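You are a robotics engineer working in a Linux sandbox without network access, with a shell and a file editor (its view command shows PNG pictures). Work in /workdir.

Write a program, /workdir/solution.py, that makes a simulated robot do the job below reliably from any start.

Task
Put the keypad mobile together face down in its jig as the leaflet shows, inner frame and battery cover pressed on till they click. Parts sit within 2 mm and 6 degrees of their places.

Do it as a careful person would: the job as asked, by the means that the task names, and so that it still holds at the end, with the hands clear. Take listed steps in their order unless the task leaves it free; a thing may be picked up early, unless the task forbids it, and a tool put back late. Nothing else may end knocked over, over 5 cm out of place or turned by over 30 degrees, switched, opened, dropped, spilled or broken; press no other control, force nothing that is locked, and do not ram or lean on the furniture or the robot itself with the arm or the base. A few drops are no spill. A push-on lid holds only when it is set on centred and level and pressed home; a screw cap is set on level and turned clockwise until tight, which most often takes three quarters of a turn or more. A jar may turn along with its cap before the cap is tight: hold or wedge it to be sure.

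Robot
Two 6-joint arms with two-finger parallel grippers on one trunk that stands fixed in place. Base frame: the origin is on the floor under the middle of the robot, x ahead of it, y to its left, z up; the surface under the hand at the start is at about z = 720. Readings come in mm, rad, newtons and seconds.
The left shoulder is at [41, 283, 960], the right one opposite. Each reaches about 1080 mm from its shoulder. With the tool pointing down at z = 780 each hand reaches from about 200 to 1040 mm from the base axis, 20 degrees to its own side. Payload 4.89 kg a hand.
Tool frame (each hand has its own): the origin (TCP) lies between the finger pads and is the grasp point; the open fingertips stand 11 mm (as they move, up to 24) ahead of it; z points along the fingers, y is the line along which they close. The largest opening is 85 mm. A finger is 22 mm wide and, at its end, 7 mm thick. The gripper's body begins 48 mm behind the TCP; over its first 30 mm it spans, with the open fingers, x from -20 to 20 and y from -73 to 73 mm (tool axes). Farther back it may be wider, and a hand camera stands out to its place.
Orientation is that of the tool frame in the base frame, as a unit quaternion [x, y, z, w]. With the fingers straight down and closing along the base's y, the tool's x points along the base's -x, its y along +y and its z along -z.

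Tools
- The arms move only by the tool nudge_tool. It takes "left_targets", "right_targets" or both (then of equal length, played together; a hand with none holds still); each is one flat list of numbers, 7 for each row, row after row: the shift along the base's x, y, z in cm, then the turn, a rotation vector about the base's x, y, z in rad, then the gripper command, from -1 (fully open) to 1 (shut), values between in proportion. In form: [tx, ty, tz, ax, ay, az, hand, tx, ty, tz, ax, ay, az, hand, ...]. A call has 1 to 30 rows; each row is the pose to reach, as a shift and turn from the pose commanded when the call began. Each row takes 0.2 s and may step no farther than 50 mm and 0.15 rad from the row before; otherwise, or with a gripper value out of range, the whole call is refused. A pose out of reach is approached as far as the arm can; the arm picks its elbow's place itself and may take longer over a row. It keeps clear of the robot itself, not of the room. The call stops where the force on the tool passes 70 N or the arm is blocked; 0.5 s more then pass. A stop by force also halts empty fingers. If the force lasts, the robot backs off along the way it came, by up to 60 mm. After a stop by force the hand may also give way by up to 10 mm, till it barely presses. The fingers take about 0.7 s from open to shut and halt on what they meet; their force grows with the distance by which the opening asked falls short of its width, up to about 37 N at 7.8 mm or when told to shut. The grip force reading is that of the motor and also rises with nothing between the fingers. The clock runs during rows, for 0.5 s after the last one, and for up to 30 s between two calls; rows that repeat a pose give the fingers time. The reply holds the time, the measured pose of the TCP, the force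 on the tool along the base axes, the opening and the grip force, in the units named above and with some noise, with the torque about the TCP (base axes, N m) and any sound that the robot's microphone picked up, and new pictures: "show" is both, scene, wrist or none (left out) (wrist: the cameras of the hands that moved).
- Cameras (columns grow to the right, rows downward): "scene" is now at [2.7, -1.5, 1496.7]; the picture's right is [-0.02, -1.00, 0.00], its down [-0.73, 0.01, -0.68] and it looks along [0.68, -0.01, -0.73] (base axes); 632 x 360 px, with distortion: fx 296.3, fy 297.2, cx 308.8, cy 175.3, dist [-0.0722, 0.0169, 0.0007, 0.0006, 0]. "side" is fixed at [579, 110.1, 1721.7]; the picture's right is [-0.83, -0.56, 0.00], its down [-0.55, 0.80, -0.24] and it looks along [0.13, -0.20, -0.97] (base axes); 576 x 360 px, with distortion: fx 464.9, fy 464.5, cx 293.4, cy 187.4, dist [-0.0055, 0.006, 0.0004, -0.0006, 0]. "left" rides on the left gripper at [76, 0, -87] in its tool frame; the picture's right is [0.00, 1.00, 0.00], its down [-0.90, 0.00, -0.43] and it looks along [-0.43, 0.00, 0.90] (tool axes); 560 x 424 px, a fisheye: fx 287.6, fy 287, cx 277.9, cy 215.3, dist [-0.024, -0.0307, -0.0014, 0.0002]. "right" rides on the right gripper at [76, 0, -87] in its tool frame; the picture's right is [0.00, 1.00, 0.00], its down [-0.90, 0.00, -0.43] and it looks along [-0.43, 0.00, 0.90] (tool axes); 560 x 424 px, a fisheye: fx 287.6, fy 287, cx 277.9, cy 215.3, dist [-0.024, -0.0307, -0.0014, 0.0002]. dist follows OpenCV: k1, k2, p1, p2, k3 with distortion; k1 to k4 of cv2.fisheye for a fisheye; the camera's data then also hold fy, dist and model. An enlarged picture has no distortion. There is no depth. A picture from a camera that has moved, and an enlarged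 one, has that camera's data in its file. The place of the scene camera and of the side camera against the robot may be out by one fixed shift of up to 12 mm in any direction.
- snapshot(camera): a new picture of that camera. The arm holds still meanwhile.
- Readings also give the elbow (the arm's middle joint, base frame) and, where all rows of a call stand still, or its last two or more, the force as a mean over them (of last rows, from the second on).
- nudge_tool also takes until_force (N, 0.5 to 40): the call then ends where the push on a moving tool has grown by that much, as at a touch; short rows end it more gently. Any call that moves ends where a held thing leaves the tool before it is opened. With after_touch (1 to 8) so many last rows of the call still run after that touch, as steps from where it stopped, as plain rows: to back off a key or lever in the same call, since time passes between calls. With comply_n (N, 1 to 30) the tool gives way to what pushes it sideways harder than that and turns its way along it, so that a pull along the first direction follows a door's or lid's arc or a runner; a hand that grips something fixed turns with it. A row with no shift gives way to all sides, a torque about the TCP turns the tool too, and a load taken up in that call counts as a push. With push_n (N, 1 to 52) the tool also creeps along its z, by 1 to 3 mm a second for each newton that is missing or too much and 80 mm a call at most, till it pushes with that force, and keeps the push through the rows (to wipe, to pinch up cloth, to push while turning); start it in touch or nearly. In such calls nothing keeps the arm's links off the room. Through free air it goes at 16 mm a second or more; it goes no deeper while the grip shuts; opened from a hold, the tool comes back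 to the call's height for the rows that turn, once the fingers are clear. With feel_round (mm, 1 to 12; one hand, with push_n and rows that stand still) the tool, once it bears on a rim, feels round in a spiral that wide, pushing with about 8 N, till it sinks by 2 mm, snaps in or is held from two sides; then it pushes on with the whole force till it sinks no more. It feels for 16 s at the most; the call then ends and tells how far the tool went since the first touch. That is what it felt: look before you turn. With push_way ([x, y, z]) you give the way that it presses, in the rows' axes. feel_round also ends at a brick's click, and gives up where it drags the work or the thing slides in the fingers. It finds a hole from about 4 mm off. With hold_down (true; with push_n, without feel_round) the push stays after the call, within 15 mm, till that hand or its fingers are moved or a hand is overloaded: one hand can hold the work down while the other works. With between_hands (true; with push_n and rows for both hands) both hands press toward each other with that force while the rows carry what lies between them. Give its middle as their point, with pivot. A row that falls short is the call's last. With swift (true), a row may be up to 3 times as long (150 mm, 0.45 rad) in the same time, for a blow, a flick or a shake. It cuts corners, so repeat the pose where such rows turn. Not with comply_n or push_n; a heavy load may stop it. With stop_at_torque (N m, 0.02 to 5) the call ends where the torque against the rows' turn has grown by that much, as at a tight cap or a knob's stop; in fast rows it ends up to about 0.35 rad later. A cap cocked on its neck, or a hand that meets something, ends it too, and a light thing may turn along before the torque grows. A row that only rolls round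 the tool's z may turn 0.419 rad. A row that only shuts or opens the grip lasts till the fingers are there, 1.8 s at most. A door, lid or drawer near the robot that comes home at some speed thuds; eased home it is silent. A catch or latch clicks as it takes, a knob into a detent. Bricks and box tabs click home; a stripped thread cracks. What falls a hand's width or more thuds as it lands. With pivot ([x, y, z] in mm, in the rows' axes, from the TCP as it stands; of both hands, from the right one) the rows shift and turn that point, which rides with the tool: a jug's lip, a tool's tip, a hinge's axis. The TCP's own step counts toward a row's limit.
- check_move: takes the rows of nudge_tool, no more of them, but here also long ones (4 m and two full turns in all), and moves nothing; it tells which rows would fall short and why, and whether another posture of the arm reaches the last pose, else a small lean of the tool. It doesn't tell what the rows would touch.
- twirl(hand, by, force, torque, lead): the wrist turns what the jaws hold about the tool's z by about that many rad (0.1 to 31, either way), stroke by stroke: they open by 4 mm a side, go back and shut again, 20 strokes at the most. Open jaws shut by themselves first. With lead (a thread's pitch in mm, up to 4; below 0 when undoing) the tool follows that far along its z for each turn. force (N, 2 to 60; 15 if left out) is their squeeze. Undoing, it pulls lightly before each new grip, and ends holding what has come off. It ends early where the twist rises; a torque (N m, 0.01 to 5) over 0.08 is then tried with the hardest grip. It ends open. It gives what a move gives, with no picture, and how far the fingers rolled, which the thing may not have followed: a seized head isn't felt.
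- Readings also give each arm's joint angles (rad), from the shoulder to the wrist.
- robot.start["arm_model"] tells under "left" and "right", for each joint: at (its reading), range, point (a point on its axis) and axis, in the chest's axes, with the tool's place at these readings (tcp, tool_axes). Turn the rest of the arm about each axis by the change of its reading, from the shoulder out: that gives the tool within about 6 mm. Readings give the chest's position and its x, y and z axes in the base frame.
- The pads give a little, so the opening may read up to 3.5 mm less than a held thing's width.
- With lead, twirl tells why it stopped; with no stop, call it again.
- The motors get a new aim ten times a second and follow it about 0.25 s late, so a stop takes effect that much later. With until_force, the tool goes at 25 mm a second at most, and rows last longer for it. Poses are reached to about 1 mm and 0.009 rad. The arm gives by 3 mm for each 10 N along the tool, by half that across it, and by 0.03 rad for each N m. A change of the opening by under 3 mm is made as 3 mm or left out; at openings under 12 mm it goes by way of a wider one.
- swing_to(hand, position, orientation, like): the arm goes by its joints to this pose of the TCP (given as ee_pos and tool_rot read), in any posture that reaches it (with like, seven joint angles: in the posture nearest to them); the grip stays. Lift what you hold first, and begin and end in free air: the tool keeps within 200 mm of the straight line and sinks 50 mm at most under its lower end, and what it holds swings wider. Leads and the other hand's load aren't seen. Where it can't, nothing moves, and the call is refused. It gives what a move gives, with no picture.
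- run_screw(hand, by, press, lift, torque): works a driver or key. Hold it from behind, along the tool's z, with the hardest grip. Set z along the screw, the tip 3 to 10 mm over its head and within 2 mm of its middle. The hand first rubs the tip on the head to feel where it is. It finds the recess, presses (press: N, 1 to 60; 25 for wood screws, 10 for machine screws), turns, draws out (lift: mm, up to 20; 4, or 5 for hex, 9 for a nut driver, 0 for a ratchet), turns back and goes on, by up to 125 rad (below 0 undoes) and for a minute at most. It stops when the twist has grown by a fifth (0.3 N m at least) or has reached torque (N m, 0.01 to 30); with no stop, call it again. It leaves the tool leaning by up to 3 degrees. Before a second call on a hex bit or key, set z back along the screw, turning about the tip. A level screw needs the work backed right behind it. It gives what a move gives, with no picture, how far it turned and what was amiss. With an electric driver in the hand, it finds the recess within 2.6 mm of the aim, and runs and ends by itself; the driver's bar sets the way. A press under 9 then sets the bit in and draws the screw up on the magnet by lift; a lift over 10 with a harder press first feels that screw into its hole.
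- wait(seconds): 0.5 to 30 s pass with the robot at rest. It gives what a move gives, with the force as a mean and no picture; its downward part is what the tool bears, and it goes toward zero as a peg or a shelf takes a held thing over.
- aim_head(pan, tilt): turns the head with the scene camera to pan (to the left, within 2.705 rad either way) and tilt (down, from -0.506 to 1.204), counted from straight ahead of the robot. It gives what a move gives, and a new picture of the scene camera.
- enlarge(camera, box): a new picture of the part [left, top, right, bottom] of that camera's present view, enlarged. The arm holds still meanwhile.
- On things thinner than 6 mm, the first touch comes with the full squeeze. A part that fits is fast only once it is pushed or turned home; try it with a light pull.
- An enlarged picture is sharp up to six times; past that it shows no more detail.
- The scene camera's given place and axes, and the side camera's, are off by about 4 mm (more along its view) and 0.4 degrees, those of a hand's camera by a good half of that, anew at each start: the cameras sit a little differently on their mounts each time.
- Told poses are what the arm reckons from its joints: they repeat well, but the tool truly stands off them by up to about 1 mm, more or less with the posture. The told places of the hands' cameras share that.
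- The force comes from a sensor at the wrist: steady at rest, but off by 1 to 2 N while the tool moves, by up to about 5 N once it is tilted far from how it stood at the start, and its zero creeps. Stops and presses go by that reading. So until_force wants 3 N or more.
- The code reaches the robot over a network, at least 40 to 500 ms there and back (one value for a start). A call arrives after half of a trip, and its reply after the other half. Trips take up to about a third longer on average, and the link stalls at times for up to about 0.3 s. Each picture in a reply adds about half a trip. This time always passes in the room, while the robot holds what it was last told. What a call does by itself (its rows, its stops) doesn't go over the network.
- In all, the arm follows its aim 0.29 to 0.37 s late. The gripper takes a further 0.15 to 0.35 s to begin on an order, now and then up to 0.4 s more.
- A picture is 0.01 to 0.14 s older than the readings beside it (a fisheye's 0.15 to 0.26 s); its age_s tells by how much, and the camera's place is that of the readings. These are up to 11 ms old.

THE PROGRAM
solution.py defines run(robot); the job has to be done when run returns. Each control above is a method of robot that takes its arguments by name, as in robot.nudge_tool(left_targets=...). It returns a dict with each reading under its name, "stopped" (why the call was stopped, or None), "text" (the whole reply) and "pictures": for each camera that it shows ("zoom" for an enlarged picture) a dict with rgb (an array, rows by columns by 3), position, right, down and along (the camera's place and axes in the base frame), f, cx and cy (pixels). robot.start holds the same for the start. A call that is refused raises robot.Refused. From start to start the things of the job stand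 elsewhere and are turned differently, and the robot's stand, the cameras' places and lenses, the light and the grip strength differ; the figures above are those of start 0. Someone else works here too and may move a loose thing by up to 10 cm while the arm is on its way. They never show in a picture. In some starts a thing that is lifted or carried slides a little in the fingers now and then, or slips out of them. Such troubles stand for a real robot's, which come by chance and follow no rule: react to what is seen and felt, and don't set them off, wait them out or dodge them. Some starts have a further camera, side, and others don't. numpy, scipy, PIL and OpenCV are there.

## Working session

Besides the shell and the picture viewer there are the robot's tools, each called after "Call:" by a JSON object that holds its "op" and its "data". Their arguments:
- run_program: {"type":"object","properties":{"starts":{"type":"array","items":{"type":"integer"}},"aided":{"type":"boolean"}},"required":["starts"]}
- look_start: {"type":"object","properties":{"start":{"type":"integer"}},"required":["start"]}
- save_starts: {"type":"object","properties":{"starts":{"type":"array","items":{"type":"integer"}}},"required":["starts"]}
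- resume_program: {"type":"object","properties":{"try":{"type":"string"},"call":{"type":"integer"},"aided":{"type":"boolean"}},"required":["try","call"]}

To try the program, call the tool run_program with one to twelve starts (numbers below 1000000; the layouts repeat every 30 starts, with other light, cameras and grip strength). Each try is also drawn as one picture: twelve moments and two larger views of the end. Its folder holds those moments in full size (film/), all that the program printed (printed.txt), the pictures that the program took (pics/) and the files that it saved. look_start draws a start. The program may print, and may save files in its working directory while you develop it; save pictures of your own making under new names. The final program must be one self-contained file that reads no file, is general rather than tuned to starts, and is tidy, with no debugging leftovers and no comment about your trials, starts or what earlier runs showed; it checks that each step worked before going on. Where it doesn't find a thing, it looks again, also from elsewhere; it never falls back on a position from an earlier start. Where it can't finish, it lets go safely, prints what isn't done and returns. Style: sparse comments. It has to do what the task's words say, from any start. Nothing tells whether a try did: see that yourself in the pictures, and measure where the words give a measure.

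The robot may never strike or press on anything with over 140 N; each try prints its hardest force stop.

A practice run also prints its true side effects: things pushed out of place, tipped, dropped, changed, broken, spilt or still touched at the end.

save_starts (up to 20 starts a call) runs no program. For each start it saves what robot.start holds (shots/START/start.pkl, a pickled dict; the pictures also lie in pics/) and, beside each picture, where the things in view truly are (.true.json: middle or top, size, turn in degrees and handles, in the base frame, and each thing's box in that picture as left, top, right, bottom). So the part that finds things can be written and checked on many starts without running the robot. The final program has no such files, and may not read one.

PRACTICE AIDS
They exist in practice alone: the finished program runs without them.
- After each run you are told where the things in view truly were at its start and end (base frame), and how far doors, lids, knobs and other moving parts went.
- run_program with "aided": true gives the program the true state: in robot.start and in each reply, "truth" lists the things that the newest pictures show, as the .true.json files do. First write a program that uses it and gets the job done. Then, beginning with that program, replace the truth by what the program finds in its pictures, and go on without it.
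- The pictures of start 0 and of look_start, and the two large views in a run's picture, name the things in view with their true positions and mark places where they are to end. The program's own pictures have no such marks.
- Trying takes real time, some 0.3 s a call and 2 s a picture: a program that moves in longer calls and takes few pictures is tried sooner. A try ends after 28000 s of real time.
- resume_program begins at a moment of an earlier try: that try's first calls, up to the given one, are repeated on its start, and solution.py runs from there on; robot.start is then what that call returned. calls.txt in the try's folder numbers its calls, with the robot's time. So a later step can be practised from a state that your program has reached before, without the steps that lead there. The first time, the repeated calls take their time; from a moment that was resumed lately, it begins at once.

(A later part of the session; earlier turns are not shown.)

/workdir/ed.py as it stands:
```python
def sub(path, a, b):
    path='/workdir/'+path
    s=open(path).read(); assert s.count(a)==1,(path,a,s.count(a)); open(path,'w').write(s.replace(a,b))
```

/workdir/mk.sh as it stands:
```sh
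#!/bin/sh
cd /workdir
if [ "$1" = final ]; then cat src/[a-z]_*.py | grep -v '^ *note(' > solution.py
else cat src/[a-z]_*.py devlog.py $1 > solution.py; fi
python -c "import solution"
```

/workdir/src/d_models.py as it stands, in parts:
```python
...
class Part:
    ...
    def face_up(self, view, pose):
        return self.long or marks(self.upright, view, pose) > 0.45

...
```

```bash
cd /workdir && cat src/h_job.py; cat devlog.py; cat tmp/e4.py; cat tmp/r.py
```

```text
# ---------------------------------------------------------------- looking round

TRAVEL = TABLE + 130


class Scout:
    """Moves the empty hands, one at a time, and finds things with their cameras."""

    def __init__(self, robot):
        self.arms = [Arm(robot, side) for side in ('left', 'right')]
        self.bench = Bench()
        self.working = None
        self.asides = cycle([0, 70, -70])

    def rise(self, arm):
        if arm.aim.p[2] < TRAVEL:
            arm.go(Pose([*arm.aim.p[:2], TRAVEL], arm.aim.r), hold=0)

    def park(self, arm):
        self.rise(arm)
        arm.go(arm.rest, 85, hold=0)

    def travel(self, arm, goal, width):
        """Goes over all things and comes down gently; tells whether the hand got there."""
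        if self.working is not arm:
            for other in self.arms:
                if other is not arm:
                    self.park(other)
            self.working = arm
        if np.linalg.norm((goal.p - arm.aim.p)[:2]) > 15 or (goal.r * arm.aim.r.inv()).magnitude() > 0.2:
            self.rise(arm)
            arm.go(Pose([*goal.p[:2], max(goal.p[2], TRAVEL)], goal.r), width, hold=0)
        return not arm.go(goal, width, **{'until_force': 10} if goal.p[2] < TRAVEL else {})

    def overview(self):
        """Views of the whole bench, each time from other places."""
        views, aside = [], next(self.asides)
        for arm in self.arms:
            y = (aside - 200) * arm.mirror[1]
            for x, lean, near, far in ((605, 0, 430, 790), (870, -0.12, 740, 1120)):
                self.travel(arm, Pose([x + aside / 2, y, 1000], pointing_down(0, lean)), 85)
                corners = [[a + aside / 2, y + b, TABLE] for a, half in ((near, 150), (far, 250)) for b in (-half, half)]
                views.append((arm, arm.look(corners)))
        return views

    def calibrate(self, arm):
        jig = self.bench.jig
        middle = arm.within_reach(Pose([*jig.p[:2], TRAVEL], DOWN)).p
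        for extra in (0.0, 0.4, -0.4):
            views = []
            for yaw, aside in ((-1.9, 0), (0, 0), (0, 80), (1.9, 0)):
                self.travel(arm, Pose(middle - aside * arm.mirror * [0.2, 1, 0], pointing_down(yaw + extra)), 85)
                views.append(arm.look(JIG.box(jig, 8).corners()))
            seen, mount, support = calibrate(views, jig)
            note('calibrated', seen, mount.p, support)
            if support > 0.75:
                arm.mount = mount
                return seen
        raise Trouble(f'the {arm.side} camera does not show the jig clearly')

    def gauge(self, arm, jig):
        """Sets the camera's height on the hand: the table must be seen where it is felt."""
        for _ in range(6):
            starts = [Pose(place + (tip(0) + 13) * UP, DOWN) for place in self.bench.free_places(None)]
            start = next((pose for pose in starts if arm.reaches(pose.moved(30 * UP))), starts[0])
            if self.travel(arm, start, 0) and arm.touch(19) and abs(arm.floor() - TABLE) < 2.5:
                lift = arm.floor() - jig.p[2]
                note('gauge', arm.floor(), lift)
                arm.mount = arm.mount.moved(arm.camera.r.inv().apply(-lift * UP))
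                return jig.moved(lift * UP)
            self.bench.block(start.p)
        raise Trouble('no bare table within reach')

    def prepare(self):
        bench = self.bench
        for _ in range(3):
            views = self.overview()
            bench.jig = bench.find_jig([view for _, view in views])
            if bench.jig:
                break
        else:
            raise Trouble('the jig is not to be seen')
        jigs = {arm: self.calibrate(arm) for arm in self.arms[::-1]}
        bench.jig = Pose([*np.mean([jig.p[:2] for jig in jigs.values()], 0), TABLE], turn(jigs[self.working].yaw))
        for arm, view in views:
            view.pose = (view.told @ arm.mount).moved(bench.jig.p - jigs[arm].p)
        bench.chart([view for _, view in views])
        if BOARD in bench.loose:
            bench.board_rest = bench.loose[BOARD].level(TABLE)
        for arm in self.arms:
            arm.rebase(bench.jig.p - self.gauge(arm, jigs[arm]).p)

    def nearest_arm(self, point):
        return min(self.arms, key=lambda arm: np.linalg.norm(arm.base - point) - 40 * (arm is self.working))

    def examine(self, part, near):
        """Looks at a place from two sides; tells whether the part lies there, in whatever way."""
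        bench, arm, views, found = self.bench, self.nearest_arm(near.p), [], []
        middle = arm.within_reach(Pose([*near.p[:2], TRAVEL - 20], DOWN)).p
        for yaw in (-1.2, 1.2):
            self.travel(arm, Pose(middle, pointing_down(yaw)), 85)
            views.append(arm.look(part.upright.box(near, 25).corners()))
        for shape in part.looks:
            pose, match = locate(shape, views, near)
            note('examined', part.name, part.looks.index(shape), pose, match, 'like', *[view.likeness(shape, pose) for view in views], 'marks', *[marks(part.upright, view, pose) for view in views], bench.can_lie(part, shape, pose))
            if not bench.can_lie(part, shape, pose):
                continue
            level = pose.p[2] < TABLE + 1.6 and pose.tilt < 0.2
            pose = pose.level(TABLE) if level else pose
            if shape is not part.upright:
                match *= min(1, 0.5 + max(view.likeness(shape, pose) for view in views))
                found.append((match - 0.1 * (not level), shape, pose))
            elif match > 0.62 and any(part.face_up(view, pose) for view in views):
                found.append((match, shape, pose))
                break
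        match, shape, pose = max(found, key=lambda f: f[0], default=(0, None, None))
        if match > 0.62:
            part.shape = shape
            bench.record(part, pose)
        return match > 0.62

    def search(self, part, point):
        """Looks for a part round a point, on the table and on the jig."""
        bench, arm, found, tried = self.bench, self.nearest_arm(point), [], []
        self.travel(arm, Pose([point[0] + 30, point[1], TABLE + 240], pointing_down(0, -0.12 * (point[0] > 850))), 85)
        view = arm.look([[point[0] + a, point[1] + b, TABLE] for a in (-140, 140) for b in (-140, 140)])
        for shape in part.looks:
            def odds(pose):
                return min(1, 0.4 + 1.2 * view.likeness(shape, pose)) * (1 if bench.can_lie(part, shape, pose) else 0.6)

            found += [spot(shape, view, Pose([*point[:2], TABLE + z]), 120, np.pi, 2.0, 0.03, odds)
                      for z in [0, BOARD_REST.top][:1 + (part is BOARD)]]
            if bench.over_jig(point, 100):
                found += [spot(shape, view, bench.jig.level(z), (90, 50), np.pi, 4.0, 0.1, odds)
                          for z in (TABLE + JIG.top, bench.seat(part).p[2] + 2)]
        for pose, match in sorted(found, key=lambda f: -f[1]):
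            if match > 0.35 and len(tried) < 3 and all(np.linalg.norm(pose.p - other) > 8 for other in tried):
                if self.examine(part, pose):
                    return
                tried.append(pose.p)
        bench.not_at[part].append(point)

    def find(self, part):
        bench = self.bench
        for again in range(8):
            if part in bench.last_seen:
                bench.loose.pop(part, None)
                self.search(part, bench.last_seen.pop(part))
            if part in bench.loose:
                return
            if again in (1, 5):
                bench.lose(part, bench.jig.p)
                bench.not_at[part].clear()
            elif again < 7:
                bench.chart([view for _, view in self.overview()], part)
        raise Lost(f'the {part.name} is not to be seen')

    def sight(self, arm, part, cover):
        """Measures the jig and the part's guide. Returns the part's seat and the view."""
        bench = self.bench
        view = arm.look(np.vstack([arm.in_sight(bench.jig.apply(JIG.points)), cover.corners()]))
        jig, match = spot(JIG, view.past([cover, bench.phone()]), bench.jig, 1.5, 0.005, 0.3, 0.002)
        if match < 0.4:
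            raise Trouble('the jig is not seen in its place')
        if not part.guide:
            return jig @ part.seat, view
        later = bench.fitted[bench.fitted.index(part.guide) + 1:]
        covers = [cover] + [other.shape.box(jig @ other.seat, 0.8) for other in later]
        guide, support, _, _ = fit(part.guide.shape, [view.past(covers)], jig @ part.guide.seat,
                                   [0.3, 0.3, 0.2, 0.002, 0.002, 0.004], (0.8, 0.5, 0.3))
        note('  guide', ((jig @ part.guide.seat).inv() @ guide), support)
        return (guide if support > 0.5 else jig @ part.guide.seat) @ part.place, view


# ---- development hooks
import pickle as _pk, time as _tm, traceback as _tb
np.set_printoptions(precision=2, suppress=True, linewidth=200)
_LOG, _TXT, _ST = [], [], {}
def _f(a):
    if isinstance(a, (float, np.floating)): return '%.2f' % a
    if isinstance(a, Pose): return '%s y%.1f t%.1f' % (a.p, np.degrees(a.yaw), np.degrees(a.tilt))
    return str(a)
def note(*a):
    _TXT.append('[%d] ' % _ST.get('n', 0) + ' '.join(_f(x) for x in a))
def _pp(p): return (p.p, p.r.as_quat())
def _plain(v):
    d = dict(v.__dict__)
    for k in ('told', 'pose'): d[k] = _pp(d[k])
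    d['covers'] = [(_pp(b.pose), b.low, b.high) for b in d['covers']]
    d['rgb'] = cv2.imencode('.jpg', d['rgb'], [cv2.IMWRITE_JPEG_QUALITY, 98, cv2.IMWRITE_JPEG_SAMPLING_FACTOR, cv2.IMWRITE_JPEG_SAMPLING_FACTOR_444])[1]
    return d
_SH = {p.name + ('/%d' % k if k else ''): s for p in STEPS for k, s in enumerate(p.looks)}; _SH['jig'] = JIG
_PT = {p.name: p for p in STEPS}
_spot = spot
def spot(shape, view, near, *a, **k):
    pose, match = _spot(shape, view, near, *a, **k)
    name = [n for n, s in _SH.items() if s is shape][0]
    who = [f.name for f in _tb.extract_stack()[:-1] if f.name != '<listcomp>'][-1]
    if who != 'calibrate':
        note('  spot#%d' % len(_LOG), who, name, pose, 'd', pose.p - near.p, 'm', match)
    _LOG.append(dict(name=name, who=who, view=_plain(view), near=_pp(near), args=a[:4], pose=_pp(pose), match=match))
    return pose, match
_chart = Bench.chart
def _chart2(self, views, *a):
    t = _tm.time(); _chart(self, views, *a)
    _ST.setdefault('charts', []).append(([_plain(v) for v in views], _pp(self.jig)))
    note('chart %.0fs' % (_tm.time() - t), 'missing', [p.name for p in STEPS if p not in self.loose and p not in self.fitted], 'jig', self.jig)
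Bench.chart = _chart2
class _Robot:
    def __init__(s, r): s.r = r; s.start = r.start; s.Refused = r.Refused
    def __getattr__(s, name):
        f = getattr(s.r, name)
        def call(**k):
            _ST['n'] = _ST.get('n', 0) + 1
            res = f(**k)
            if res.get('stopped') and 'as much as was asked' not in res['stopped']: note('  STOP', res['stopped'][:200])
            for l in res['text'].split('\n'):
                if 'heard' in l: note('  SOUND', l[:200])
            if res.get('truth'): _ST['truth'] = res['truth']
            return res
        return call
def _enc(o):
    if isinstance(o, Pose): return ('POSE', o.p, o.r.as_quat())
    if isinstance(o, Part): return ('PART', o.name)
    if isinstance(o, dict): return {_enc(k): _enc(v) for k, v in o.items()}
    if isinstance(o, list): return [_enc(v) for v in o]
    return o
def _dec(o):
    if isinstance(o, tuple) and o and isinstance(o[0], str) and o[0] == 'POSE': return Pose(o[1], Rot.from_quat(o[2]))
    if isinstance(o, tuple) and o and isinstance(o[0], str) and o[0] == 'PART': return _PT[o[1]]
    if isinstance(o, dict): return {_dec(k): _dec(v) for k, v in o.items()}
    if isinstance(o, list): return [_dec(v) for v in o]
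    return o
import zlib as _zl
def _snap(self, part):
    _ST.setdefault('states', {})[_ST.get('n', 0)] = _zl.compress(_pk.dumps(dict(step=STEPS.index(part), bench=_enc(self.bench.__dict__), working=self.working and self.working.side,
        arms=[_enc({k: (dict(v, rgb=np.zeros_like(v['rgb'])) if k == 'lens' else v) for k, v in a.__dict__.items() if k != 'robot'}) for a in self.arms])), 1)
_fit_part = Job.fit_part
def _fit_part2(self, part):
    _snap(self, part)
    note('==', part.name)
    return _fit_part(self, part)
Job.fit_part = _fit_part2
_find = Job.find
def _find2(self, part):
    if part in self.bench.last_seen or part not in self.bench.loose:
        _snap(self, part)
        note('-- find', part.name)
    return _find(self, part)
Job.find = _find2
RESUME = None
def _restore(robot, state):
    state = _pk.loads(_zl.decompress(state))
    job = Job.__new__(Job); job.bench = Bench(); job.bench.__dict__.update(_dec(state['bench'])); job.arms = []
    job.asides = cycle([70, -70, 0]); job.failed = Counter(); job.faced = False
    for d in state['arms']:
        a = Arm.__new__(Arm); a.grasp = None; a.__dict__.update(_dec(d)); a.robot = robot; job.arms.append(a)
    job.working = {a.side: a for a in job.arms}.get(state['working'])
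    return job
def _resumed(robot):
    import glob
    state = _pk.load(open(sorted(glob.glob('/workdir/runs/%s*/log.pkl' % RESUME[0]), key=len)[0], 'rb'))['states'][RESUME[1]]
    _ST['n'] = RESUME[1]
    job = _restore(robot, state)
    if 'experiment' in globals(): return experiment(job)
    job.prepare = lambda: None
    job.bench.last_seen = {p: v for p, v in job.bench.last_seen.items() if p not in job.bench.loose}
    globals()['Job'] = lambda robot: job
    if len(RESUME) > 2: del STEPS[RESUME[2]:]
    _run(robot)
_run = run
def run(robot):
    t = _tm.time()
    try:
        (_resumed if RESUME else _run)(_Robot(robot))
    except Exception:
        print(_tb.format_exc()[-1500:])
    finally:
        open('notes.txt', 'w').write('\n'.join(_TXT) + '\n')
        _pk.dump(dict(log=_LOG, charts=_ST.get('charts'), states=_ST.get('states')), open('log.pkl', 'wb'))
        print('real %.0fs cpu %.0fs' % (_tm.time() - t, _tm.process_time()))
RESUME=('042_start14',47)
NAMES=['camera','vibration motor','charging socket','earpiece','torch lamp','ringer']
def step(job,part):
    grasp=None
    try:
        grasp,lean=job.plan_roll(part)
        if grasp:
            if job.aim_at(grasp):
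                job.roll(grasp,lean)
                return part not in job.bench.loose
        else:
            grasp,seat=job.plan(part)
            if job.aim_at(grasp): job.pick(grasp); job.set_down(grasp)
    except Trouble as t:
        print('   trouble',t); note('TROUBLE',t); job.failed[grasp and grasp.kind]+=1; job.recover(t)
def experiment(job):
    bench=job.bench
    for name in NAMES:
        part=_PT[name]; note('==',name); seq=[]
        try:
            for _ in range(5):
                job.find(part)
                if part.fallen: break
                part.shape=_SH[name+'?']=copy(part.upright)
                done=step(job,part); part.shape=part.upright
                if done: break
            job.find(part)
            if part.on_side:
                view_up=part.face_up; part.face_up=lambda v,p:not view_up(v,p)
                for _ in range(5):
                    if step(job,part): break
                del part.face_up
            for _ in range(10):
                job.find(part)
                seq.append(part.looks.index(part.shape))
                if not part.fallen: break
                step(job,part)
        except Trouble as t: print('   trouble',t)
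        print(name,seq)
RESUME=('042_start15',301,8)
```

```bash
cd /workdir && cat src/i_job.py; cat brief.py; cat show.py
```

```text
# ---------------------------------------------------------------- the job

class Job(Scout):
    def __init__(self, robot):
        super().__init__(robot)
        self.failed, self.faced = Counter(), False

    def plan(self, part):
        """The cheapest grasp, with the seat that it brings the part to, if it can."""
        bench, pose = self.bench, self.bench.loose[part]
        boxes, on_table = bench.obstacles(part, 2), pose.p[2] < TABLE + 1.6
        best = (np.inf, None, None)
        for direct in (True, False)[part.fallen or not (on_table or part.long):]:
            hold = part.hold if direct or not on_table else min(part.hold, 0.4)
            for grasp in grasps(part, self.arms, direct, max(hold, 0) if on_table else hold):
                arm, cost = grasp.arm, grasp.cost + (0 if direct else 300 if part is BOARD else 30)
                if cost >= best[0]:
                    break
                tool = grasp.tool(pose)
                if not arm.serves(tool):
                    continue
                cost += (clash(tool, grasp.opening, boxes, bench) + 150 * abs(tool.r.apply([0, 1, 0])[2])
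                         + (0 if part.long else 30 * max(3.5 - grasp.bite(), 0))
                         + (arm is not self.working) + 12 * self.failed[grasp.kind])
                if not direct and cost < best[0]:
                    best = (cost, grasp, None)
                for seat in grasp.seats(bench.seat(part)) if direct else []:
                    there = grasp.tool(seat)
                    if cost < best[0] and arm.serves(there):
                        outward = np.linalg.norm(((there @ arm.camera).p - bench.jig.p)[:2])
                        total = cost + clash(there.moved(1.5 * UP), grasp.span + 5, boxes, bench) + outward / 20
                        if total < best[0]:
                            best = (total, grasp, seat)
        if best[1] is None:
            raise Trouble(f'the {part.name} lies out of reach')
        note('plan', best[0], best[1].arm.side, best[1].direct, 'q', best[1].quarter, 'lean', np.degrees(best[1].lean), 'shift', best[1].shift, 'skew', np.degrees(best[1].skew))
        return best[1:]

    def plan_roll(self, part):
        """A grasp that turns a fallen part over where it lies, and the lean to let go at.

        A small part on its back goes on its side first; a large one is tipped on past that.
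        """
        bench, pose = self.bench, self.bench.loose[part]
        boxes, best = bench.obstacles(part, 2), (100, None, None)
        cramped = max(part.shape.size.max() / 2 + 20 - bench.at(bench.room_for(part), pose.p)[0], 0)
        for arm, quarter in product(self.arms, [0] if part.on_side else range(4)):
            length, flat = part.shape.size[quarter % 2], part.shape.patches[0].core[quarter % 2]
            grasp = Grasp(part, arm, False, 0.4, quarter, *((0, -5) if part.on_side else (-0.8, min(2 - flat, 0))), 0)
            lean = 0.95 if part.on_side else 0.6 if length < 25 else 1.15
            tools = grasp.tool(pose), grasp.rolled(pose, lean)
            if pose.p[2] < TABLE + 1.6 and all(arm.serves(tool) and arm.reaches(tool.moved(50 * UP), 10) for tool in tools):
                cost = (sum(clash(tool, grasp.opening, boxes, bench) for tool in tools) + 3 * cramped
                        + 10 * (length < part.shape.size.max()) + (arm is not self.working) + 12 * self.failed[grasp.kind])
                best = min(best, (cost, grasp, lean), key=lambda option: option[0])
        note('plan_roll', best[0], cramped, best[1] and (best[1].arm.side, best[1].quarter, int(np.degrees(best[2]))))
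        return best[1:]

    def aim_at(self, grasp):
        """Looks at the part from over the grasp; tells whether the grasp still suits."""
        part, arm, bench = grasp.part, grasp.arm, self.bench
        known = bench.loose[part]
        if not self.travel(arm, grasp.tool(known).moved(45 * UP), grasp.opening):
            raise Trouble(f'something stands in the way to the {part.name}')
        view = arm.look(part.shape.box(known, 12).corners())
        pose, match = spot(part.shape, view, known, 12)
        if match < 0.67 or not (part.fallen or part.face_up(view, pose)):
            bench.not_at[part].append(known.p)
            bench.lose(part, known.p)
            raise Trouble(f'the {part.name} is not where it was')
        off = known.inv() @ pose
        bench.loose[part] = known @ off.level(0)
        return np.linalg.norm(off.p) < 4 and abs(off.yaw) < 0.15

    def pick(self, grasp):
        """Grips a part; returns its pose in the hand."""
        part, arm, bench = grasp.part, grasp.arm, self.bench
        shape, pose = part.shape, bench.loose[part]
        tool = grasp.tool(pose)
        tips = tool.p[2] + low_corner(tool.r, grasp.span - 2)[2]
        level = pose.tilt < 0.03 and (pose.p[2] < TABLE + 1.6 or part is BOARD and not bench.over_jig(pose.p))
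        if not level and part.guide and not part.long and bench.phone().gap(pose.p, 2) < 0:
            tips = max(tips, bench.seat(part.guide).p[2] + part.guide.crown + 0.4)
        above = max(pose.p[2] + shape.height + 4, TABLE + 12)
        arm.settle(Pose([*tool.p[:2], above - low_corner(tool.r, arm.width)[2]], tool.r), 0.8)
        met = arm.touch(above - (TABLE - 5 if level else tips - 1.5))
        if level and arm.floor() > TABLE + 0.8:
            met = arm.touch(6)
        floor = arm.floor()
        if (not met or abs(floor - TABLE) > 2.5) if level else floor > tips + 1.5:
            raise Trouble(f'the fingers are held up beside the {part.name}')
        error = (floor - TABLE) * level
        tips = max(tips + error, floor + 0.2 * met)
        arm.settle(Pose([*tool.p[:2], tips - low_corner(tool.r, grasp.span - 2)[2]], tool.r))
        arm.jaws(grasp.closed)
        note('gripped', arm.width, 'h', arm.floor() - error - pose.p[2], 'floor', floor)
        if not grasp.holds():
            arm.jaws(grasp.opening)
            raise Trouble(f'the fingers missed the {part.name}')
        arm.grasp = grasp
        bench.lose(part, pose.p)
        near = arm.tool @ grasp.tool(ORIGIN).inv()
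        if level:
            near = near.level(pose.p[2] + error)
        if grasp.direct:
            near = self.in_hand(grasp, near, *((0.05, 0.005) if level else (2.0, 0.05)))
        return arm.tool.inv() @ near

    def in_hand(self, grasp, near, rise, pitch):
        """Where the held part is now; pads that grip it squarely leave it free only in their own plane."""
        shape, play = grasp.part.shape, abs(grasp.skew)
        view = grasp.arm.look(shape.box(near, 5 + 25 * play).corners())
        pose, match = spot(shape, view, near, grasp.free(7, 0.5 + 35 * play), 0.015 + play,
                           rise + 4 * play, np.add(grasp.free(0.005, pitch), play / 5))
        if match < 0.5:
            raise Trouble(f'the {grasp.part.name} is not seen between the fingers')
        return pose

    def carry_level(self, grasp):
        return self.bench.top() + 7 - min(grasp.hold, 0) + 3 * grasp.part.long + 25 * abs(grasp.skew)

    def carry(self, grasp, goal):
        """Takes the held part to a pose: low, but over all things, and turning it where there is room."""
        arm, bench = grasp.arm, self.bench
        here = arm.aim @ grasp.tool(ORIGIN).inv()
        way = here.p + np.linspace(0, 1, 21)[:, None] * (goal.p - here.p)
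        bulk = bench.at(bench.bulky, way)
        level = max(self.carry_level(grasp), here.p[2] + 5 * bench.over_jig(here.p, 30))
        if bulk.max() > max(bulk[0] + 5, -grasp.part.shape.size.max() / 2 - 15):
            level = TABLE + 95
        clear = way[np.argmax(bulk < -115)] if bulk.min() < -115 else goal.p
        for pose in (here, Pose(clear, here.r), goal):
            arm.go(grasp.tool(pose.level(level)), step=25, hold=0)
        arm.go(grasp.tool(goal))

    def lookout(self, grasp, seat):
        """A pose for the held part near its seat from which the camera sees enough of the jig."""
        arm, bench = grasp.arm, self.bench
        points, normals = bench.jig.apply(JIG.points[~JIG.foot]), np.abs(JIG.normals[~JIG.foot, :2])

        def worth(pose):
            tool = arm.within_reach(grasp.tool(pose))
            view = View(arm.lens, hand_boxes(tool, arm.width) + [grasp.part.shape.box(pose, 2), bench.phone()])
            view.pose = tool @ arm.camera
            ends, sides = normals[view.sees(points, view.project(points), 12)].sum(0) / normals.sum(0)
            return min(ends, 0.4) + min(sides, 0.4) - np.linalg.norm(pose.p - seat.p) / 1000

        above = seat.level(self.carry_level(grasp))
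        return max((above.moved(bench.jig.r.apply([along, 0, 0])) for along in range(-60, 61, 10)), key=worth)

    def release(self, grasp, width):
        grasp.arm.grasp = None
        grasp.arm.jaws(width)
        grasp.arm.lift(14)

    def set_down(self, grasp):
        """Lays the held part on bare table, or the board on its rest."""
        part, arm, bench = grasp.part, grasp.arm, self.bench
        for last in (False, False, True):
            stops = [Pose(place, bench.jig.r * turn(k * np.pi / 2))
                     for place in bench.free_places(part)[:10] for k in range(4)]
            if part is BOARD and bench.board_rest:
                stops[:0] = [bench.board_rest.moved(BOARD_REST.top * UP).turned(yaw) for yaw in (0, np.pi)]
            boxes = bench.obstacles(part, 2)
            costs = [k / 4 + 2 * (k % 2) + (grasp.tool(stop).r * arm.aim.r.inv()).magnitude()
                     + clash(grasp.tool(stop), grasp.opening, boxes, bench) + 1000 * (not arm.serves(grasp.tool(stop)))
                     for k, stop in enumerate(stops)]
            stop = stops[np.argmin(costs)]
            self.carry(grasp, stop.moved(14 * UP))
            if arm.touch(20) and arm.tool.p[2] - grasp.tool(stop).p[2] < 4 + 6 * part.long or last:
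                break
            bench.block(stop.p)
        self.release(grasp, grasp.opening)
        bench.record(part, stop)
        bench.not_at[part].clear()

    def roll(self, grasp, lean):
        """Turns a fallen part over; one on its side first has to show the camera its face."""
        part, arm, bench = grasp.part, grasp.arm, self.bench
        pose = bench.loose[part]
        if part.on_side and not self.faced:
            view = arm.look(part.shape.box(pose, 5).corners())
            face, match = spot(part.upright, view, pose @ part.tipped(), 1.5, 0.01, 0.5, 0.05)
            note('face', match, marks(part.upright, view, face))
            if not part.face_up(view, face):
                bench.loose[part], self.faced = pose.turned(np.pi), True
                return
        self.faced = False
        self.pick(grasp)
        height, end = 22 + part.shape.size.max() / 2, grasp.rolled(pose, lean)
        arm.lift(height)
        arm.go(Pose([*end.p[:2], max(arm.aim.p[2], end.p[2] + 10)], end.r), hold=0)
        arm.go(end.moved(6 * UP), step=10)
        arm.touch(9)
        note('rolled', arm.tool.p - end.p)
        self.release(grasp, grasp.opening)

    def place(self, grasp, held, seat):
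        part, arm, bench = grasp.part, grasp.arm, self.bench
        self.carry(grasp, self.lookout(grasp, seat))
        seat = self.sight(arm, part, part.shape.box(arm.tool @ held, 2))[0].turned(seat.yaw - bench.seat(part).yaw)
        for _ in range(3):
            arm.go(seat.level(self.carry_level(grasp)) @ held.inv())
            before = arm.tool @ held
            now = self.in_hand(grasp, before, *((1.0, 0.03) if part.long else (0.3, 0.01)))
            slid, held = before.inv() @ now, arm.tool.inv() @ now
            note('slid', slid)
            if np.linalg.norm(slid.p) > (12 if part.long else 0.9):
                raise Trouble(f'the {part.name} has slid in the fingers')
            if slid.r.magnitude() < 0.025:
                break
        goal = seat @ held.inv()
        arm.settle(goal.moved(9 * UP))
        arm.touch(13, 5)
        note('proud', part.name, arm.tool.p - goal.p)
        if arm.tool.p[2] - goal.p[2] > (6.5 if part.long else 3.5):
            raise Trouble(f'the {part.name} is held up over its seat')
        arm.rub(4, seat.yaw)
        note('rubbed', part.name, arm.tool.p - goal.p)
        self.release(grasp, grasp.span + 5)

    def feel(self, point, yaw):
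        """Brings shut fingertips down on a point; returns their arm."""
        def cost(option):
            arm, pose = option
            return (60 * (np.pi - pose.tilt) + 6 * (arm is not self.working)
                    + (pose.r * arm.aim.r.inv()).magnitude() + 1000 * (not arm.serves(pose)))

        turns = [(pointing_down(yaw + side, lean), lean)
                 for side in (0, np.pi) for lean in np.radians(range(-24, 25, 2))]
        poses = [Pose(point - low_corner(r, 0) * (1 if lean else UP), r) for r, lean in turns]
        arm, goal = min(product(self.arms, poses), key=cost)
        if self.travel(arm, goal.moved(16 * UP), 0):
            arm.settle(goal.moved(12 * UP), 1.0)
            arm.touch(15, 4)
        return arm

    def shove(self, part):
        """Pushes a part that the fingers can't get hold of to where they can."""
        edge, way = self.bench.way_out(part)
        note('shove', edge, way)
        self.bench.lose(part, self.bench.loose[part].p + way)
        ahead = way / np.linalg.norm(way)
        arm = self.feel(edge - 12 * ahead, np.arctan2(-way[0], way[1]))
        arm.go(arm.aim.moved(-0.9 * UP), hold=0)
        arm.go(arm.aim.moved(way + 5 * ahead), step=3, until_force=15)
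        note('  shoved', arm.tool.p, arm.floor())
        arm.go(arm.aim.moved(3 * UP - 4 * ahead), hold=0)
        arm.lift(30)

    def centre(self, part, seat):
        """Shunts a part that hangs on the rim of its pocket to and fro between loose jaws."""
        for way in (1, 0):
            options = [grasp for grasp in grasps(part, self.arms, False, 2.5) if grasp.quarter % 2 == way]
            grasp = min(options, key=lambda grasp: (
                grasp.cost + 10 * (grasp.arm is not self.working) + 1000 * (not grasp.arm.serves(grasp.tool(seat)))
                + (grasp.tool(seat).r * grasp.arm.aim.r.inv()).magnitude()))
            arm, tool = grasp.arm, grasp.tool(seat)
            if self.travel(arm, tool.moved(20 * UP), grasp.opening):
                arm.settle(tool.moved(9 * UP))
                if arm.touch(9):
                    arm.lift(1)
                note('centre', arm.side, np.degrees(grasp.lean), arm.tool.p - tool.p)
                arm.jaws(grasp.width)
                arm.rows([arm.aim @ Pose([0, y, 0]) for y in (1.5, 2.5, 2.5, 0, -2.5, -2.5, -2.5, 0, 0)])
                self.release(grasp, grasp.opening)

    def check(self, part):
        """Works a part home and makes sure that it sits in its place."""
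        bench, seat = self.bench, self.bench.seat(part)
        crown, proud = seat.apply(part.crown * UP), 1.5 * part.clicks
        seen, off = seat, bench.misfit(part, bench.loose.get(part, seat))
        bench.lose(part, seat.p)
        for swing in (0, 1.2, -1.2):
            shift = seat.r.apply(off.p) * [1, 1, 0]
            if shift.any() and not part.long:
                self.centre(part, seen)
                shift = np.zeros(3)
            arm = self.feel(crown + shift, seat.yaw)
            note('first', arm.floor() - crown[2])
            if part.long and -2.8 < arm.floor() - crown[2] < proud + 5:
                arm.rub(3, seat.yaw, -shift)
            high = arm.floor() - crown[2]
            arm.lift(20)
            arm.go(Pose([*arm.aim.p[:2], TRAVEL - 30], pointing_down(swing or heading(arm.aim.r))), 85, hold=4)
            seen, view = self.sight(arm, part, part.shape.box(seat, 2))
            pose, match = spot(part.shape, view, seen.moved(np.clip(high, 0, 5) * UP), 7, np.pi, 0.3, 0.01)
            off = bench.misfit(part, seat @ seen.inv() @ pose)
            note('sits', part.name, off, 'high', high, 'm', match)
            if match < 0.55 or not part.face_up(view, pose):
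                off = ORIGIN
            elif np.linalg.norm(off.p[:2]) < 1.3 and abs(off.yaw) < 0.07 and -2.8 < high < 1.05 + 1.5 * proud:
                return
            elif abs(off.yaw) > 0.2 or np.abs(off.p[:2]).max() > 4 and not part.long:
                break
        raise Trouble(f'the {part.name} does not sit in its place')

    def clicks(self):
        return sum(arm.clicks for arm in self.arms)

    def click(self, part, clicks):
        seat = self.bench.seat(part)
        for x, force in ((0, 33), (0, 40), (-40, 40), (40, 40), (0, 40)):
            arm = self.feel(seat.apply([x, 0, part.crown]), seat.yaw)
            arm.touch(force / 2, force)
            arm.lift(20)
            note('pressed', x, force, self.clicks() - clicks)
            if self.clicks() > clicks:
                return
        raise Trouble(f'the {part.name} does not click')

    def recover(self, trouble):
        """Frees the hand after a step that went wrong."""
        arm = self.working
        for _ in range(3):
            try:
                if arm and arm.grasp:
                    grasp = arm.grasp
                    arm.go(arm.aim, hold=3)
                    if isinstance(trouble, Slip) or not grasp.holds():
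                        self.bench.lose(grasp.part, arm.tool.p)
                        self.release(grasp, grasp.span + 5)
                    else:
                        self.set_down(grasp)
                return
            except Trouble as further:
                trouble = further

    def nearly_home(self, part):
        off = self.bench.misfit(part, self.bench.loose[part])
        return not part.fallen and np.linalg.norm(off.p[:2]) < 5 and abs(off.p[2]) < 5 and abs(off.yaw) < 0.15 and off.tilt < 0.4

    def fit_part(self, part):
        rubbed, clicks, misses = False, self.clicks(), 0
        for _ in range(24):
            grasp = None
            try:
                self.find(part)
                if misses >= 2 + 2 * self.bench.over_jig(self.bench.loose[part].p):
                    misses = 0
                    self.shove(part)
                    continue
                grasp, lean = self.plan_roll(part) if part.fallen else (None, None)
                if grasp:
                    if self.aim_at(grasp):
                        self.roll(grasp, lean)
                    continue
                if rubbed or not self.nearly_home(part):
                    grasp, seat = self.plan(part)
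                    if not self.aim_at(grasp):
                        continue
                    misses += 1
                    held = self.pick(grasp)
                    rubbed, clicks, misses = False, self.clicks(), 0
                    if not seat:
                        self.set_down(grasp)
                        continue
                    self.place(grasp, held, seat)
                rubbed = True
                self.check(part)
                if part.clicks:
                    self.click(part, clicks)
                self.bench.fitted.append(part)
                return
            except Lost:
                raise
            except Trouble as trouble:
                print(f'Trying again, as {trouble}.')
                note('TROUBLE', trouble)
                self.failed[grasp and grasp.kind] += 1
                self.recover(trouble)
        raise Trouble(f'the {part.name} could not be fitted')


def run(robot):
    job = Job(robot)
    try:
        job.prepare()
        for part in STEPS:
            if part not in job.bench.fitted:
                job.fit_part(part)
        print('The mobile is assembled.')
    except (Trouble, robot.Refused) as trouble:
        job.recover(trouble)
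        print(f'Stopped, as {trouble}. Not fitted:', ', '.join(part.name for part in STEPS if part not in job.bench.fitted))
    for arm in job.arms:
        with suppress(Trouble):
            job.park(arm)
import sys,glob,re
for d in sorted(glob.glob(f'/workdir/runs/{sys.argv[1]}_start*'),key=lambda s:int(s.split('start')[-1])):
    print('#####',d)
    L=open(d+'/notes.txt').read().split('\n')
    cur=''; S=[]; nl=0
    for l in L:
        if '== ' in l: cur=l
        m=re.search(r' m ([\d.]+)$',l)
        if 'sits' in l:
            v=re.search(r'\[\s*(-?[\d.]+)\s+(-?[\d.]+)\s+(-?[\d.]+)\s*\] y(-?[\d.]+).*high (-?[\d.]+)',l)
            if v: S.append('%.1f/%.1f'%((float(v[1])**2+float(v[2])**2)**.5,float(v[5])))
        show=any(k in l for k in ('TROUBLE','STOP','examined','chart ','-- find')) or (m and float(m[1])<0.62 and 'search' not in l and 'locate' not in l) or ('SOUND' in l and 'snap' not in l)
        if 'plan' in l and float(l.split()[2])>36: show=True
        if 'pressed' in l and l.endswith(' 0'): show=True
        if 'slid' in l and 'TROUBLE' not in l:
            v=re.search(r'\[\s*(-?[\d.]+)\s+(-?[\d.]+)\s+(-?[\d.]+)\s*\] y',l)
            if v and max(abs(float(v[i])) for i in (1,2,3))>1.1: show=True
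        if show:
            if cur: print(cur); cur=''
            print('  ',l[:140]); nl+=1
            if nl>30: print('   ...'); break
    print('sits',' '.join(S))
import sys
from dv import *
run=sys.argv[1]; ids=[int(a) for a in sys.argv[2:]]
L=pickle.load(open(sorted(glob.glob(f'/workdir/runs/{run}*/log.pkl'),key=len)[0],'rb'))['log']
P=lambda t: Pose(t[0],Rot.from_quat(t[1]))
ims=[]
for i in ids:
    e=L[i]; v=unplain(e['view']); im=overlay(SHAPES[e['name']],v,P(e['pose']))
    cv2.putText(im,'%d %s %s %.2f'%(i,e['who'],e['name'],e['match']),(4,16),0,0.5,(255,255,0),1,cv2.LINE_AA)
    ims.append(im)
save('/workdir/tmp/show.png',tile(ims,3 if len(ims)>4 else 2))
```

```bash
cd /workdir && python - <<'E'
from ed import sub
sub('src/i_job.py',"        if match < 0.67 or not (part.fallen or part.face_up(view, pose)):","        if match < 0.45 if part.fallen else match < 0.67 or not part.face_up(view, pose):")
E
echo "RESUME=('042_start15',301,8)" > tmp/r.py && ./mk.sh tmp/r.py; ls runs | tail -20; grep -n "^\[30[01]\]" runs/042_start15*/notes.txt | head
```

```text
039_start7
040_start1
041_start1
042_start12
042_start13
042_start14
042_start15
042_start16
042_start17
042_start18
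042_start19
042_start30
042_start31
042_start36
042_start41
043_start15
044_start31
045_start31
046_start18
047_start14
152:[301] -- find camera
```

Call:
{"op": "resume_program", "data": {"try": "042_start15", "call": 301}}

```text
start 15: the program ran to its end; ended at 792 s after 97 calls; force stops 0; side effects: none; picture: runs/048_start15/film.png
truly, at the start (base frame, mm): blue front shell middle [713.0, -133.0, 725.0], turned 69.0 degrees; red earpiece middle [722.0, 221.0, 722.0], turned 90.0 degrees; silver charging socket middle [643.0, -19.0, 722.0], turned -50.0 degrees; white display middle [932.0, 162.0, 722.0], turned 4.0 degrees; grey keypad middle [842.0, 187.0, 723.0], turned 109.0 degrees; green main board middle [924.0, -40.0, 730.0], turned -91.0 degrees; yellow torch lamp middle [637.0, 80.0, 723.0], turned -88.0 degrees; orange ringer middle [936.0, -164.0, 723.0], turned -69.0 degrees; keypad mobile battery middle [890.0, -278.0, 723.0], turned 55.0 degrees; grey inner frame middle [722.0, -278.0, 725.0], turned 6.0 degrees; blue battery cover middle [639.0, 258.0, 724.0], turned 68.0 degrees; brown mailer right front ear middle [637.0, 440.0, 721.0], turned to -0.0 degrees (shut 90.0, open 0.0); brown mailer right inner wall middle [722.0, 367.0, 721.0], turned to 0.0 degrees (shut 90.0, open 0.0); brown mailer right wall top middle [722.0, 399.0, 721.0], turned to 0.0 degrees (shut 90.0, open 0.0); brown mailer right outer wall middle [722.0, 432.0, 721.0], turned to -0.0 degrees (shut 90.0, open 0.0); return label middle [873.0, 305.0, 795.0], turned -90.0 degrees
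truly, at the end (base frame, mm): blue front shell middle [839.0, -30.0, 741.0], turned -90.0 degrees; red earpiece middle [840.0, 24.0, 740.0], turned 90.0 degrees; silver charging socket middle [839.0, -85.0, 740.0], turned -91.0 degrees; white display middle [840.0, -5.0, 740.0], turned -90.0 degrees; grey keypad middle [839.0, -53.0, 740.0], turned -90.0 degrees; green main board middle [840.0, -30.0, 745.0], turned -90.0 degrees; yellow torch lamp middle [637.0, 80.0, 723.0], turned -88.0 degrees; black phone camera middle [840.0, 10.0, 751.0], turned -90.0 degrees; gold vibration motor middle [921.0, 61.0, 723.0], turned -123.0 degrees; orange ringer middle [936.0, -164.0, 723.0], turned -69.0 degrees; keypad mobile battery middle [890.0, -278.0, 723.0], turned 55.0 degrees; grey inner frame middle [839.0, -30.0, 745.0], turned -90.0 degrees; blue battery cover middle [639.0, 258.0, 724.0], turned 68.0 degrees; brown mailer front wall middle [636.0, 560.0, 721.0], turned to 0.0 degrees (shut 90.0, open 0.0); brown mailer right front ear middle [637.0, 440.0, 721.0], turned to -0.0 degrees (shut 90.0, open 0.0); brown mailer left front ear middle [637.0, 680.0, 721.0], turned to -0.0 degrees (shut 90.0, open 0.0)
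truly, parts that move: brown mailer right front ear turns from 90 (shut) to 0 (open) degrees: -0 at the start, -0 to -0 on the way, -0 at the end; brown mailer right inner wall turns from 90 (shut) to 0 (open) degrees: 0 at the start, 0 to 0 on the way, 0 at the end; brown mailer right wall top turns from 90 (shut) to 0 (open) degrees: 0 at the start, 0 to 0 on the way, 0 at the end; brown mailer right outer wall turns from 90 (shut) to 0 (open) degrees: -0 at the start, -0 to -0 on the way, -0 at the end; brown mailer right back ear turns from 90 (shut) to 0 (open) degrees: 0 at the start, 0 to 0 on the way, 0 at the end; brown mailer front wall turns from 90 (shut) to 0 (open) degrees: 0 at the start, 0 to 0 on the way, 0 at the end; brown mailer left front ear turns from 90 (shut) to 0 (open) degrees: -0 at the start, -0 to -0 on the way, -0 at the end; brown mailer right lid wing turns from 90 (shut) to 0 (open) degrees: 0 at the start, 0 to 0 on the way, 0 at the end
The mobile is assembled.
real 125s cpu 17s
```

```bash
cd /workdir && cut -c1-170 runs/048_start15/notes.txt | head -70; echo "RESUME=('042_start30',497,11)" > tmp/r.py && ./mk.sh tmp/r.py
```

```text
[301] == camera
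[301] -- find camera
[305]   spot#0 search camera [814.9   24.64 719.97] y-0.5 t0.1 d [85.66 54.36 -0.03] m 0.22
[305]   spot#1 search camera [868.87  -9.84 728.01] y-89.9 t0.7 d [29.03 20.25  0.21] m 0.31
[305]   spot#2 search camera [835.52 -24.23 751.06] y-90.0 t0.1 d [-4.32  5.86  1.36] m 0.43
[305]   spot#3 search camera/1 [707.67 -67.2  720.03] y-45.8 t0.0 d [-21.56 -37.48   0.03] m 0.42
[305]   spot#4 search camera/1 [812.33  23.12 729.63] y-90.0 t1.6 d [-27.51  53.21   1.83] m 0.30
[305]   spot#5 search camera/1 [838.63 -28.59 748.02] y-91.8 t0.3 d [-1.21  1.5  -1.68] m 0.54
[305]   spot#6 search camera/2 [708.23 -66.41 719.94] y13.5 t0.3 d [-21.   -36.69  -0.06] m 0.95
[305]   spot#7 search camera/2 [ 818.25 -114.11  727.84] y-173.1 t1.8 d [-21.59 -84.03   0.04] m 0.53
[305]   spot#8 search camera/2 [803.46 -86.43 749.5 ] y-172.5 t3.3 d [-36.38 -56.35  -0.2 ] m 0.60
[312]   spot#9 locate camera [712.52 -67.49 719.8 ] y14.5 t3.2 d [ 4.28 -1.09 -0.14] m 0.31
[312]   spot#10 locate camera [711.56 -62.73 719.67] y13.1 t3.7 d [ 3.32  3.68 -0.27] m 0.27
[312]   spot#11 locate camera [711.37 -64.49 726.71] y14.6 t7.0 d [ 0.67  0.4  -0.05] m 0.30
[312]   spot#12 locate camera [710.74 -65.12 726.6 ] y14.4 t3.9 d [ 0.04 -0.22 -0.16] m 0.22
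[312] examined camera 0 [710.7  -64.83 726.46] y14.8 t7.0 0.28 like 0.42 0.44 marks 0.17 0.14 True
[312]   spot#13 locate camera/1 [712.52 -67.52 719.78] y14.2 t3.0 d [ 4.29 -1.12 -0.17] m 0.47
[312]   spot#14 locate camera/1 [706.37 -63.95 719.92] y13.8 t1.3 d [-1.86  2.46 -0.02] m 0.40
[312]   spot#15 locate camera/1 [705.49 -66.64 725.48] y14.7 t6.1 d [-2.92 -1.2  -0.11] m 0.44
[312]   spot#16 locate camera/1 [705.39 -66.17 725.58] y14.5 t2.7 d [-3.02 -0.73 -0.01] m 0.31
[312] examined camera 1 [705.37 -66.26 726.35] y14.9 t6.8 0.40 like 0.56 0.69 marks 0.01 0.10 True
[312]   spot#17 locate camera/2 [708.88 -66.3  719.84] y13.8 t4.0 d [ 0.65  0.1  -0.1 ] m 0.93
[312]   spot#18 locate camera/2 [708.78 -65.26 719.95] y14.4 t3.7 d [0.54 1.14 0.01] m 0.67
[312]   spot#19 locate camera/2 [708.94 -66.44 719.41] y13.8 t3.8 d [-0.07  0.03  0.02] m 0.93
[312]   spot#20 locate camera/2 [708.86 -65.06 719.3 ] y14.3 t3.3 d [-0.15  1.41 -0.1 ] m 0.67
[312] examined camera 2 [708.94 -66.3  719.8 ] y13.5 t3.9 0.72 like 0.93 0.93 marks 0.31 0.07 True
[312] plan_roll 100 0 None
[312] plan 30.00 right False q 0 lean 0.00 shift 0.00 skew 0.00
[316]   spot#21 aim_at camera/2 [708.84 -65.5  720.01] y14.1 t0.0 d [-0.11  0.8   0.01] m 0.72
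[324] gripped 12.00 h -0.19 floor 719.91
[331] plan_roll 10 0 ('right', 0, 54)
[333]   spot#22 aim_at camera/2 [729.29 -29.44 720.  ] y-90.0 t0.0 d [-0.55  0.65  0.  ] m 0.71
[334]   spot#23 roll camera [729.18 -32.33 725.39] y89.9 t92.9 d [-0.11 -0.13 -0.61] m 0.57
[334] face 0.57 0.11
[334] plan_roll 11 0 ('left', 0, 54)
[339]   spot#24 aim_at camera/2 [728.89 -29.61 719.99] y90.1 t0.0 d [-0.4  -0.16 -0.01] m 0.65
[348] gripped 12.00 h -0.09 floor 720.12
[352] rolled [-0.71 -0.79  0.45]
[354] -- find camera
[358]   spot#25 search camera [728.12 -28.06 720.52] y0.5 t0.0 d [-0.77  1.55  0.52] m 1.00
[358]   spot#26 search camera [868.84  -3.44 727.85] y-89.8 t0.9 d [29.   26.65  0.05] m 0.34
[358]   spot#27 search camera [838.73 -30.34 748.5 ] y-89.5 t0.5 d [-1.11 -0.25 -1.2 ] m 0.48
[358]   spot#28 search camera/1 [728.15 -28.06 720.24] y0.5 t0.1 d [-0.73  1.54  0.24] m 0.88
[358]   spot#29 search camera/1 [811.93 -91.61 728.3 ] y-81.6 t0.8 d [-27.92 -61.52   0.5 ] m 0.26
[358]   spot#30 search camera/1 [838.73 -30.35 748.52] y-89.4 t0.5 d [-1.11 -0.26 -1.18] m 0.64
[358]   spot#31 search camera/2 [822.17  62.09 720.08] y-0.0 t0.0 d [93.28 91.7   0.08] m 0.48
[358]   spot#32 search camera/2 [818.67  59.7  727.63] y-172.4 t0.7 d [-21.18  89.79  -0.17] m 0.49
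[358]   spot#33 search camera/2 [841.48  21.68 750.08] y-179.1 t1.1 d [ 1.63 51.77  0.38] m 0.65
[365]   spot#34 locate camera [728.32 -27.85 720.6 ] y0.6 t1.2 d [0.2  0.21 0.08] m 0.91
[365]   spot#35 locate camera [728.09 -27.94 720.35] y0.6 t1.9 d [-0.02  0.12 -0.16] m 0.93
[365]   spot#36 locate camera [728.35 -27.93 720.32] y0.6 t1.1 d [ 0.07 -0.14  0.35] m 0.94
[365]   spot#37 locate camera [728.12 -27.85 720.09] y0.6 t1.8 d [-0.16 -0.06  0.12] m 0.96
[365] examined camera 0 [728.15 -27.92 720.  ] y0.4 t1.4 0.96 like 0.89 0.90 marks 1.00 1.00 True
[365] plan 1.81 left True q 0 lean 0.00 shift 0.00 skew 0.00
[369]   spot#38 aim_at camera [728.4  -27.97 720.08] y0.8 t0.0 d [ 0.25 -0.05  0.08] m 1.00
[375] gripped 12.00 h 0.81 floor 720.06
[376]   spot#39 in_hand camera [728.7  -27.7  720.06] y0.8 t0.0 d [0.   0.14 0.  ] m 0.95
[381]   spot#40 sight jig [839.79 -30.39 720.01] y-90.0 t0.0 d [-0.05 -0.3   0.01] m 1.00
[381]   guide [-0.2  -0.36 -0.01] y-0.1 t0.0 0.95
[383]   spot#41 in_hand camera [838.83   8.6  756.81] y89.6 t0.5 d [-0.01 -0.08  0.05] m 0.91
[383] slid [-0.08  0.01  0.05] y0.0 t0.1
[386] proud camera [0.37 0.04 1.48]
[387] rubbed camera [0.57 0.24 1.38]
[392] first -0.37
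[395]   spot#42 sight jig [839.89 -30.49 720.31] y-90.0 t0.0 d [ 0.05 -0.4   0.31] m 1.00
[395]   guide [-0.1  -0.42 -0.04] y-0.0 t0.1 0.95
[395]   spot#43 check camera [839.55   9.8  748.01] y-89.7 t0.1 d [0.06 0.2  0.  ] m 0.98
[395] sits camera [-0.2   0.06  0.  ] y0.3 t0.1 high -0.37 m 0.98
```

Call:
{"op": "resume_program", "data": {"try": "042_start30", "call": 497}}

```text
start 30: the program ran to its end; ended at 1486 s after 116 calls; force stops 0; side effects: none; picture: runs/049_start30/film.png
truly, at the start (base frame, mm): blue front shell middle [709.0, -133.0, 725.0], turned 4.0 degrees; red earpiece middle [814.0, 245.0, 722.0], turned -19.0 degrees; silver charging socket middle [533.0, -44.0, 722.0], turned -48.0 degrees; white display middle [928.0, 146.0, 722.0], turned 146.0 degrees; grey keypad middle [911.0, 249.0, 723.0], turned 83.0 degrees; green main board middle [888.0, 41.0, 730.0], turned -82.0 degrees; yellow torch lamp middle [612.0, -190.0, 723.0], turned 129.0 degrees; black phone camera middle [939.0, -180.0, 723.0], turned -93.0 degrees; orange ringer middle [827.0, -126.0, 723.0], turned 133.0 degrees; keypad mobile battery middle [787.0, -278.0, 723.0], turned 12.0 degrees; grey inner frame middle [671.0, 188.0, 725.0], turned 8.0 degrees; blue battery cover middle [661.0, 314.0, 724.0], turned -168.0 degrees; return label middle [823.0, 355.0, 795.0], turned -90.0 degrees; brown mailer right inner wall middle [672.0, 417.0, 721.0], turned to 0.0 degrees (shut 90.0, open 0.0); brown mailer right wall top middle [672.0, 449.0, 721.0], turned to 0.0 degrees (shut 90.0, open 0.0); brown mailer right outer wall middle [672.0, 482.0, 721.0], turned to -0.0 degrees (shut 90.0, open 0.0)
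truly, at the end (base frame, mm): blue front shell middle [790.0, 20.0, 741.0], turned -90.0 degrees; red earpiece middle [790.0, 75.0, 740.0], turned 90.0 degrees; silver charging socket middle [789.0, -35.0, 740.0], turned -90.0 degrees; white display middle [790.0, 45.0, 740.0], turned -90.0 degrees; grey keypad middle [790.0, -3.0, 740.0], turned -90.0 degrees; green main board middle [789.0, 20.0, 745.0], turned -90.0 degrees; yellow torch lamp middle [790.0, 75.0, 751.0], turned -89.0 degrees; black phone camera middle [790.0, 61.0, 751.0], turned 90.0 degrees; gold vibration motor middle [790.0, 23.0, 751.0], turned -103.0 degrees; orange ringer middle [790.0, 42.0, 751.0], turned -90.0 degrees; keypad mobile battery middle [787.0, -278.0, 723.0], turned 12.0 degrees; grey inner frame middle [790.0, 20.0, 745.0], turned -90.0 degrees; blue battery cover middle [661.0, 314.0, 724.0], turned -168.0 degrees; brown mailer right front ear middle [587.0, 490.0, 721.0], turned to -0.0 degrees (shut 90.0, open 0.0); brown mailer front wall middle [586.0, 610.0, 721.0], turned to 0.0 degrees (shut 90.0, open 0.0); brown mailer right outer wall middle [672.0, 482.0, 721.0], turned to -0.0 degrees (shut 90.0, open 0.0)
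truly, parts that move: brown mailer right inner wall turns from 90 (shut) to 0 (open) degrees: 0 at the start, 0 to 0 on the way, 0 at the end; brown mailer right wall top turns from 90 (shut) to 0 (open) degrees: 0 at the start, 0 to 0 on the way, 0 at the end; brown mailer right outer wall turns from 90 (shut) to 0 (open) degrees: -0 at the start, -0 to -0 on the way, -0 at the end; brown mailer right front ear turns from 90 (shut) to 0 (open) degrees: -0 at the start, -0 to -0 on the way, -0 at the end; brown mailer front wall turns from 90 (shut) to 0 (open) degrees: 0 at the start, 0 to 0 on the way, 0 at the end; brown mailer left front ear turns from 90 (shut) to 0 (open) degrees: -0 at the start, -0 to -0 on the way, -0 at the end; brown mailer right lid wing turns from 90 (shut) to 0 (open) degrees: 0 at the start, 0 to 0 on the way, 0 at the end; brown mailer right back ear turns from 90 (shut) to 0 (open) degrees: 0 at the start, 0 to 0 on the way, 0 at the end
The mobile is assembled.
real 275s cpu 66s
```

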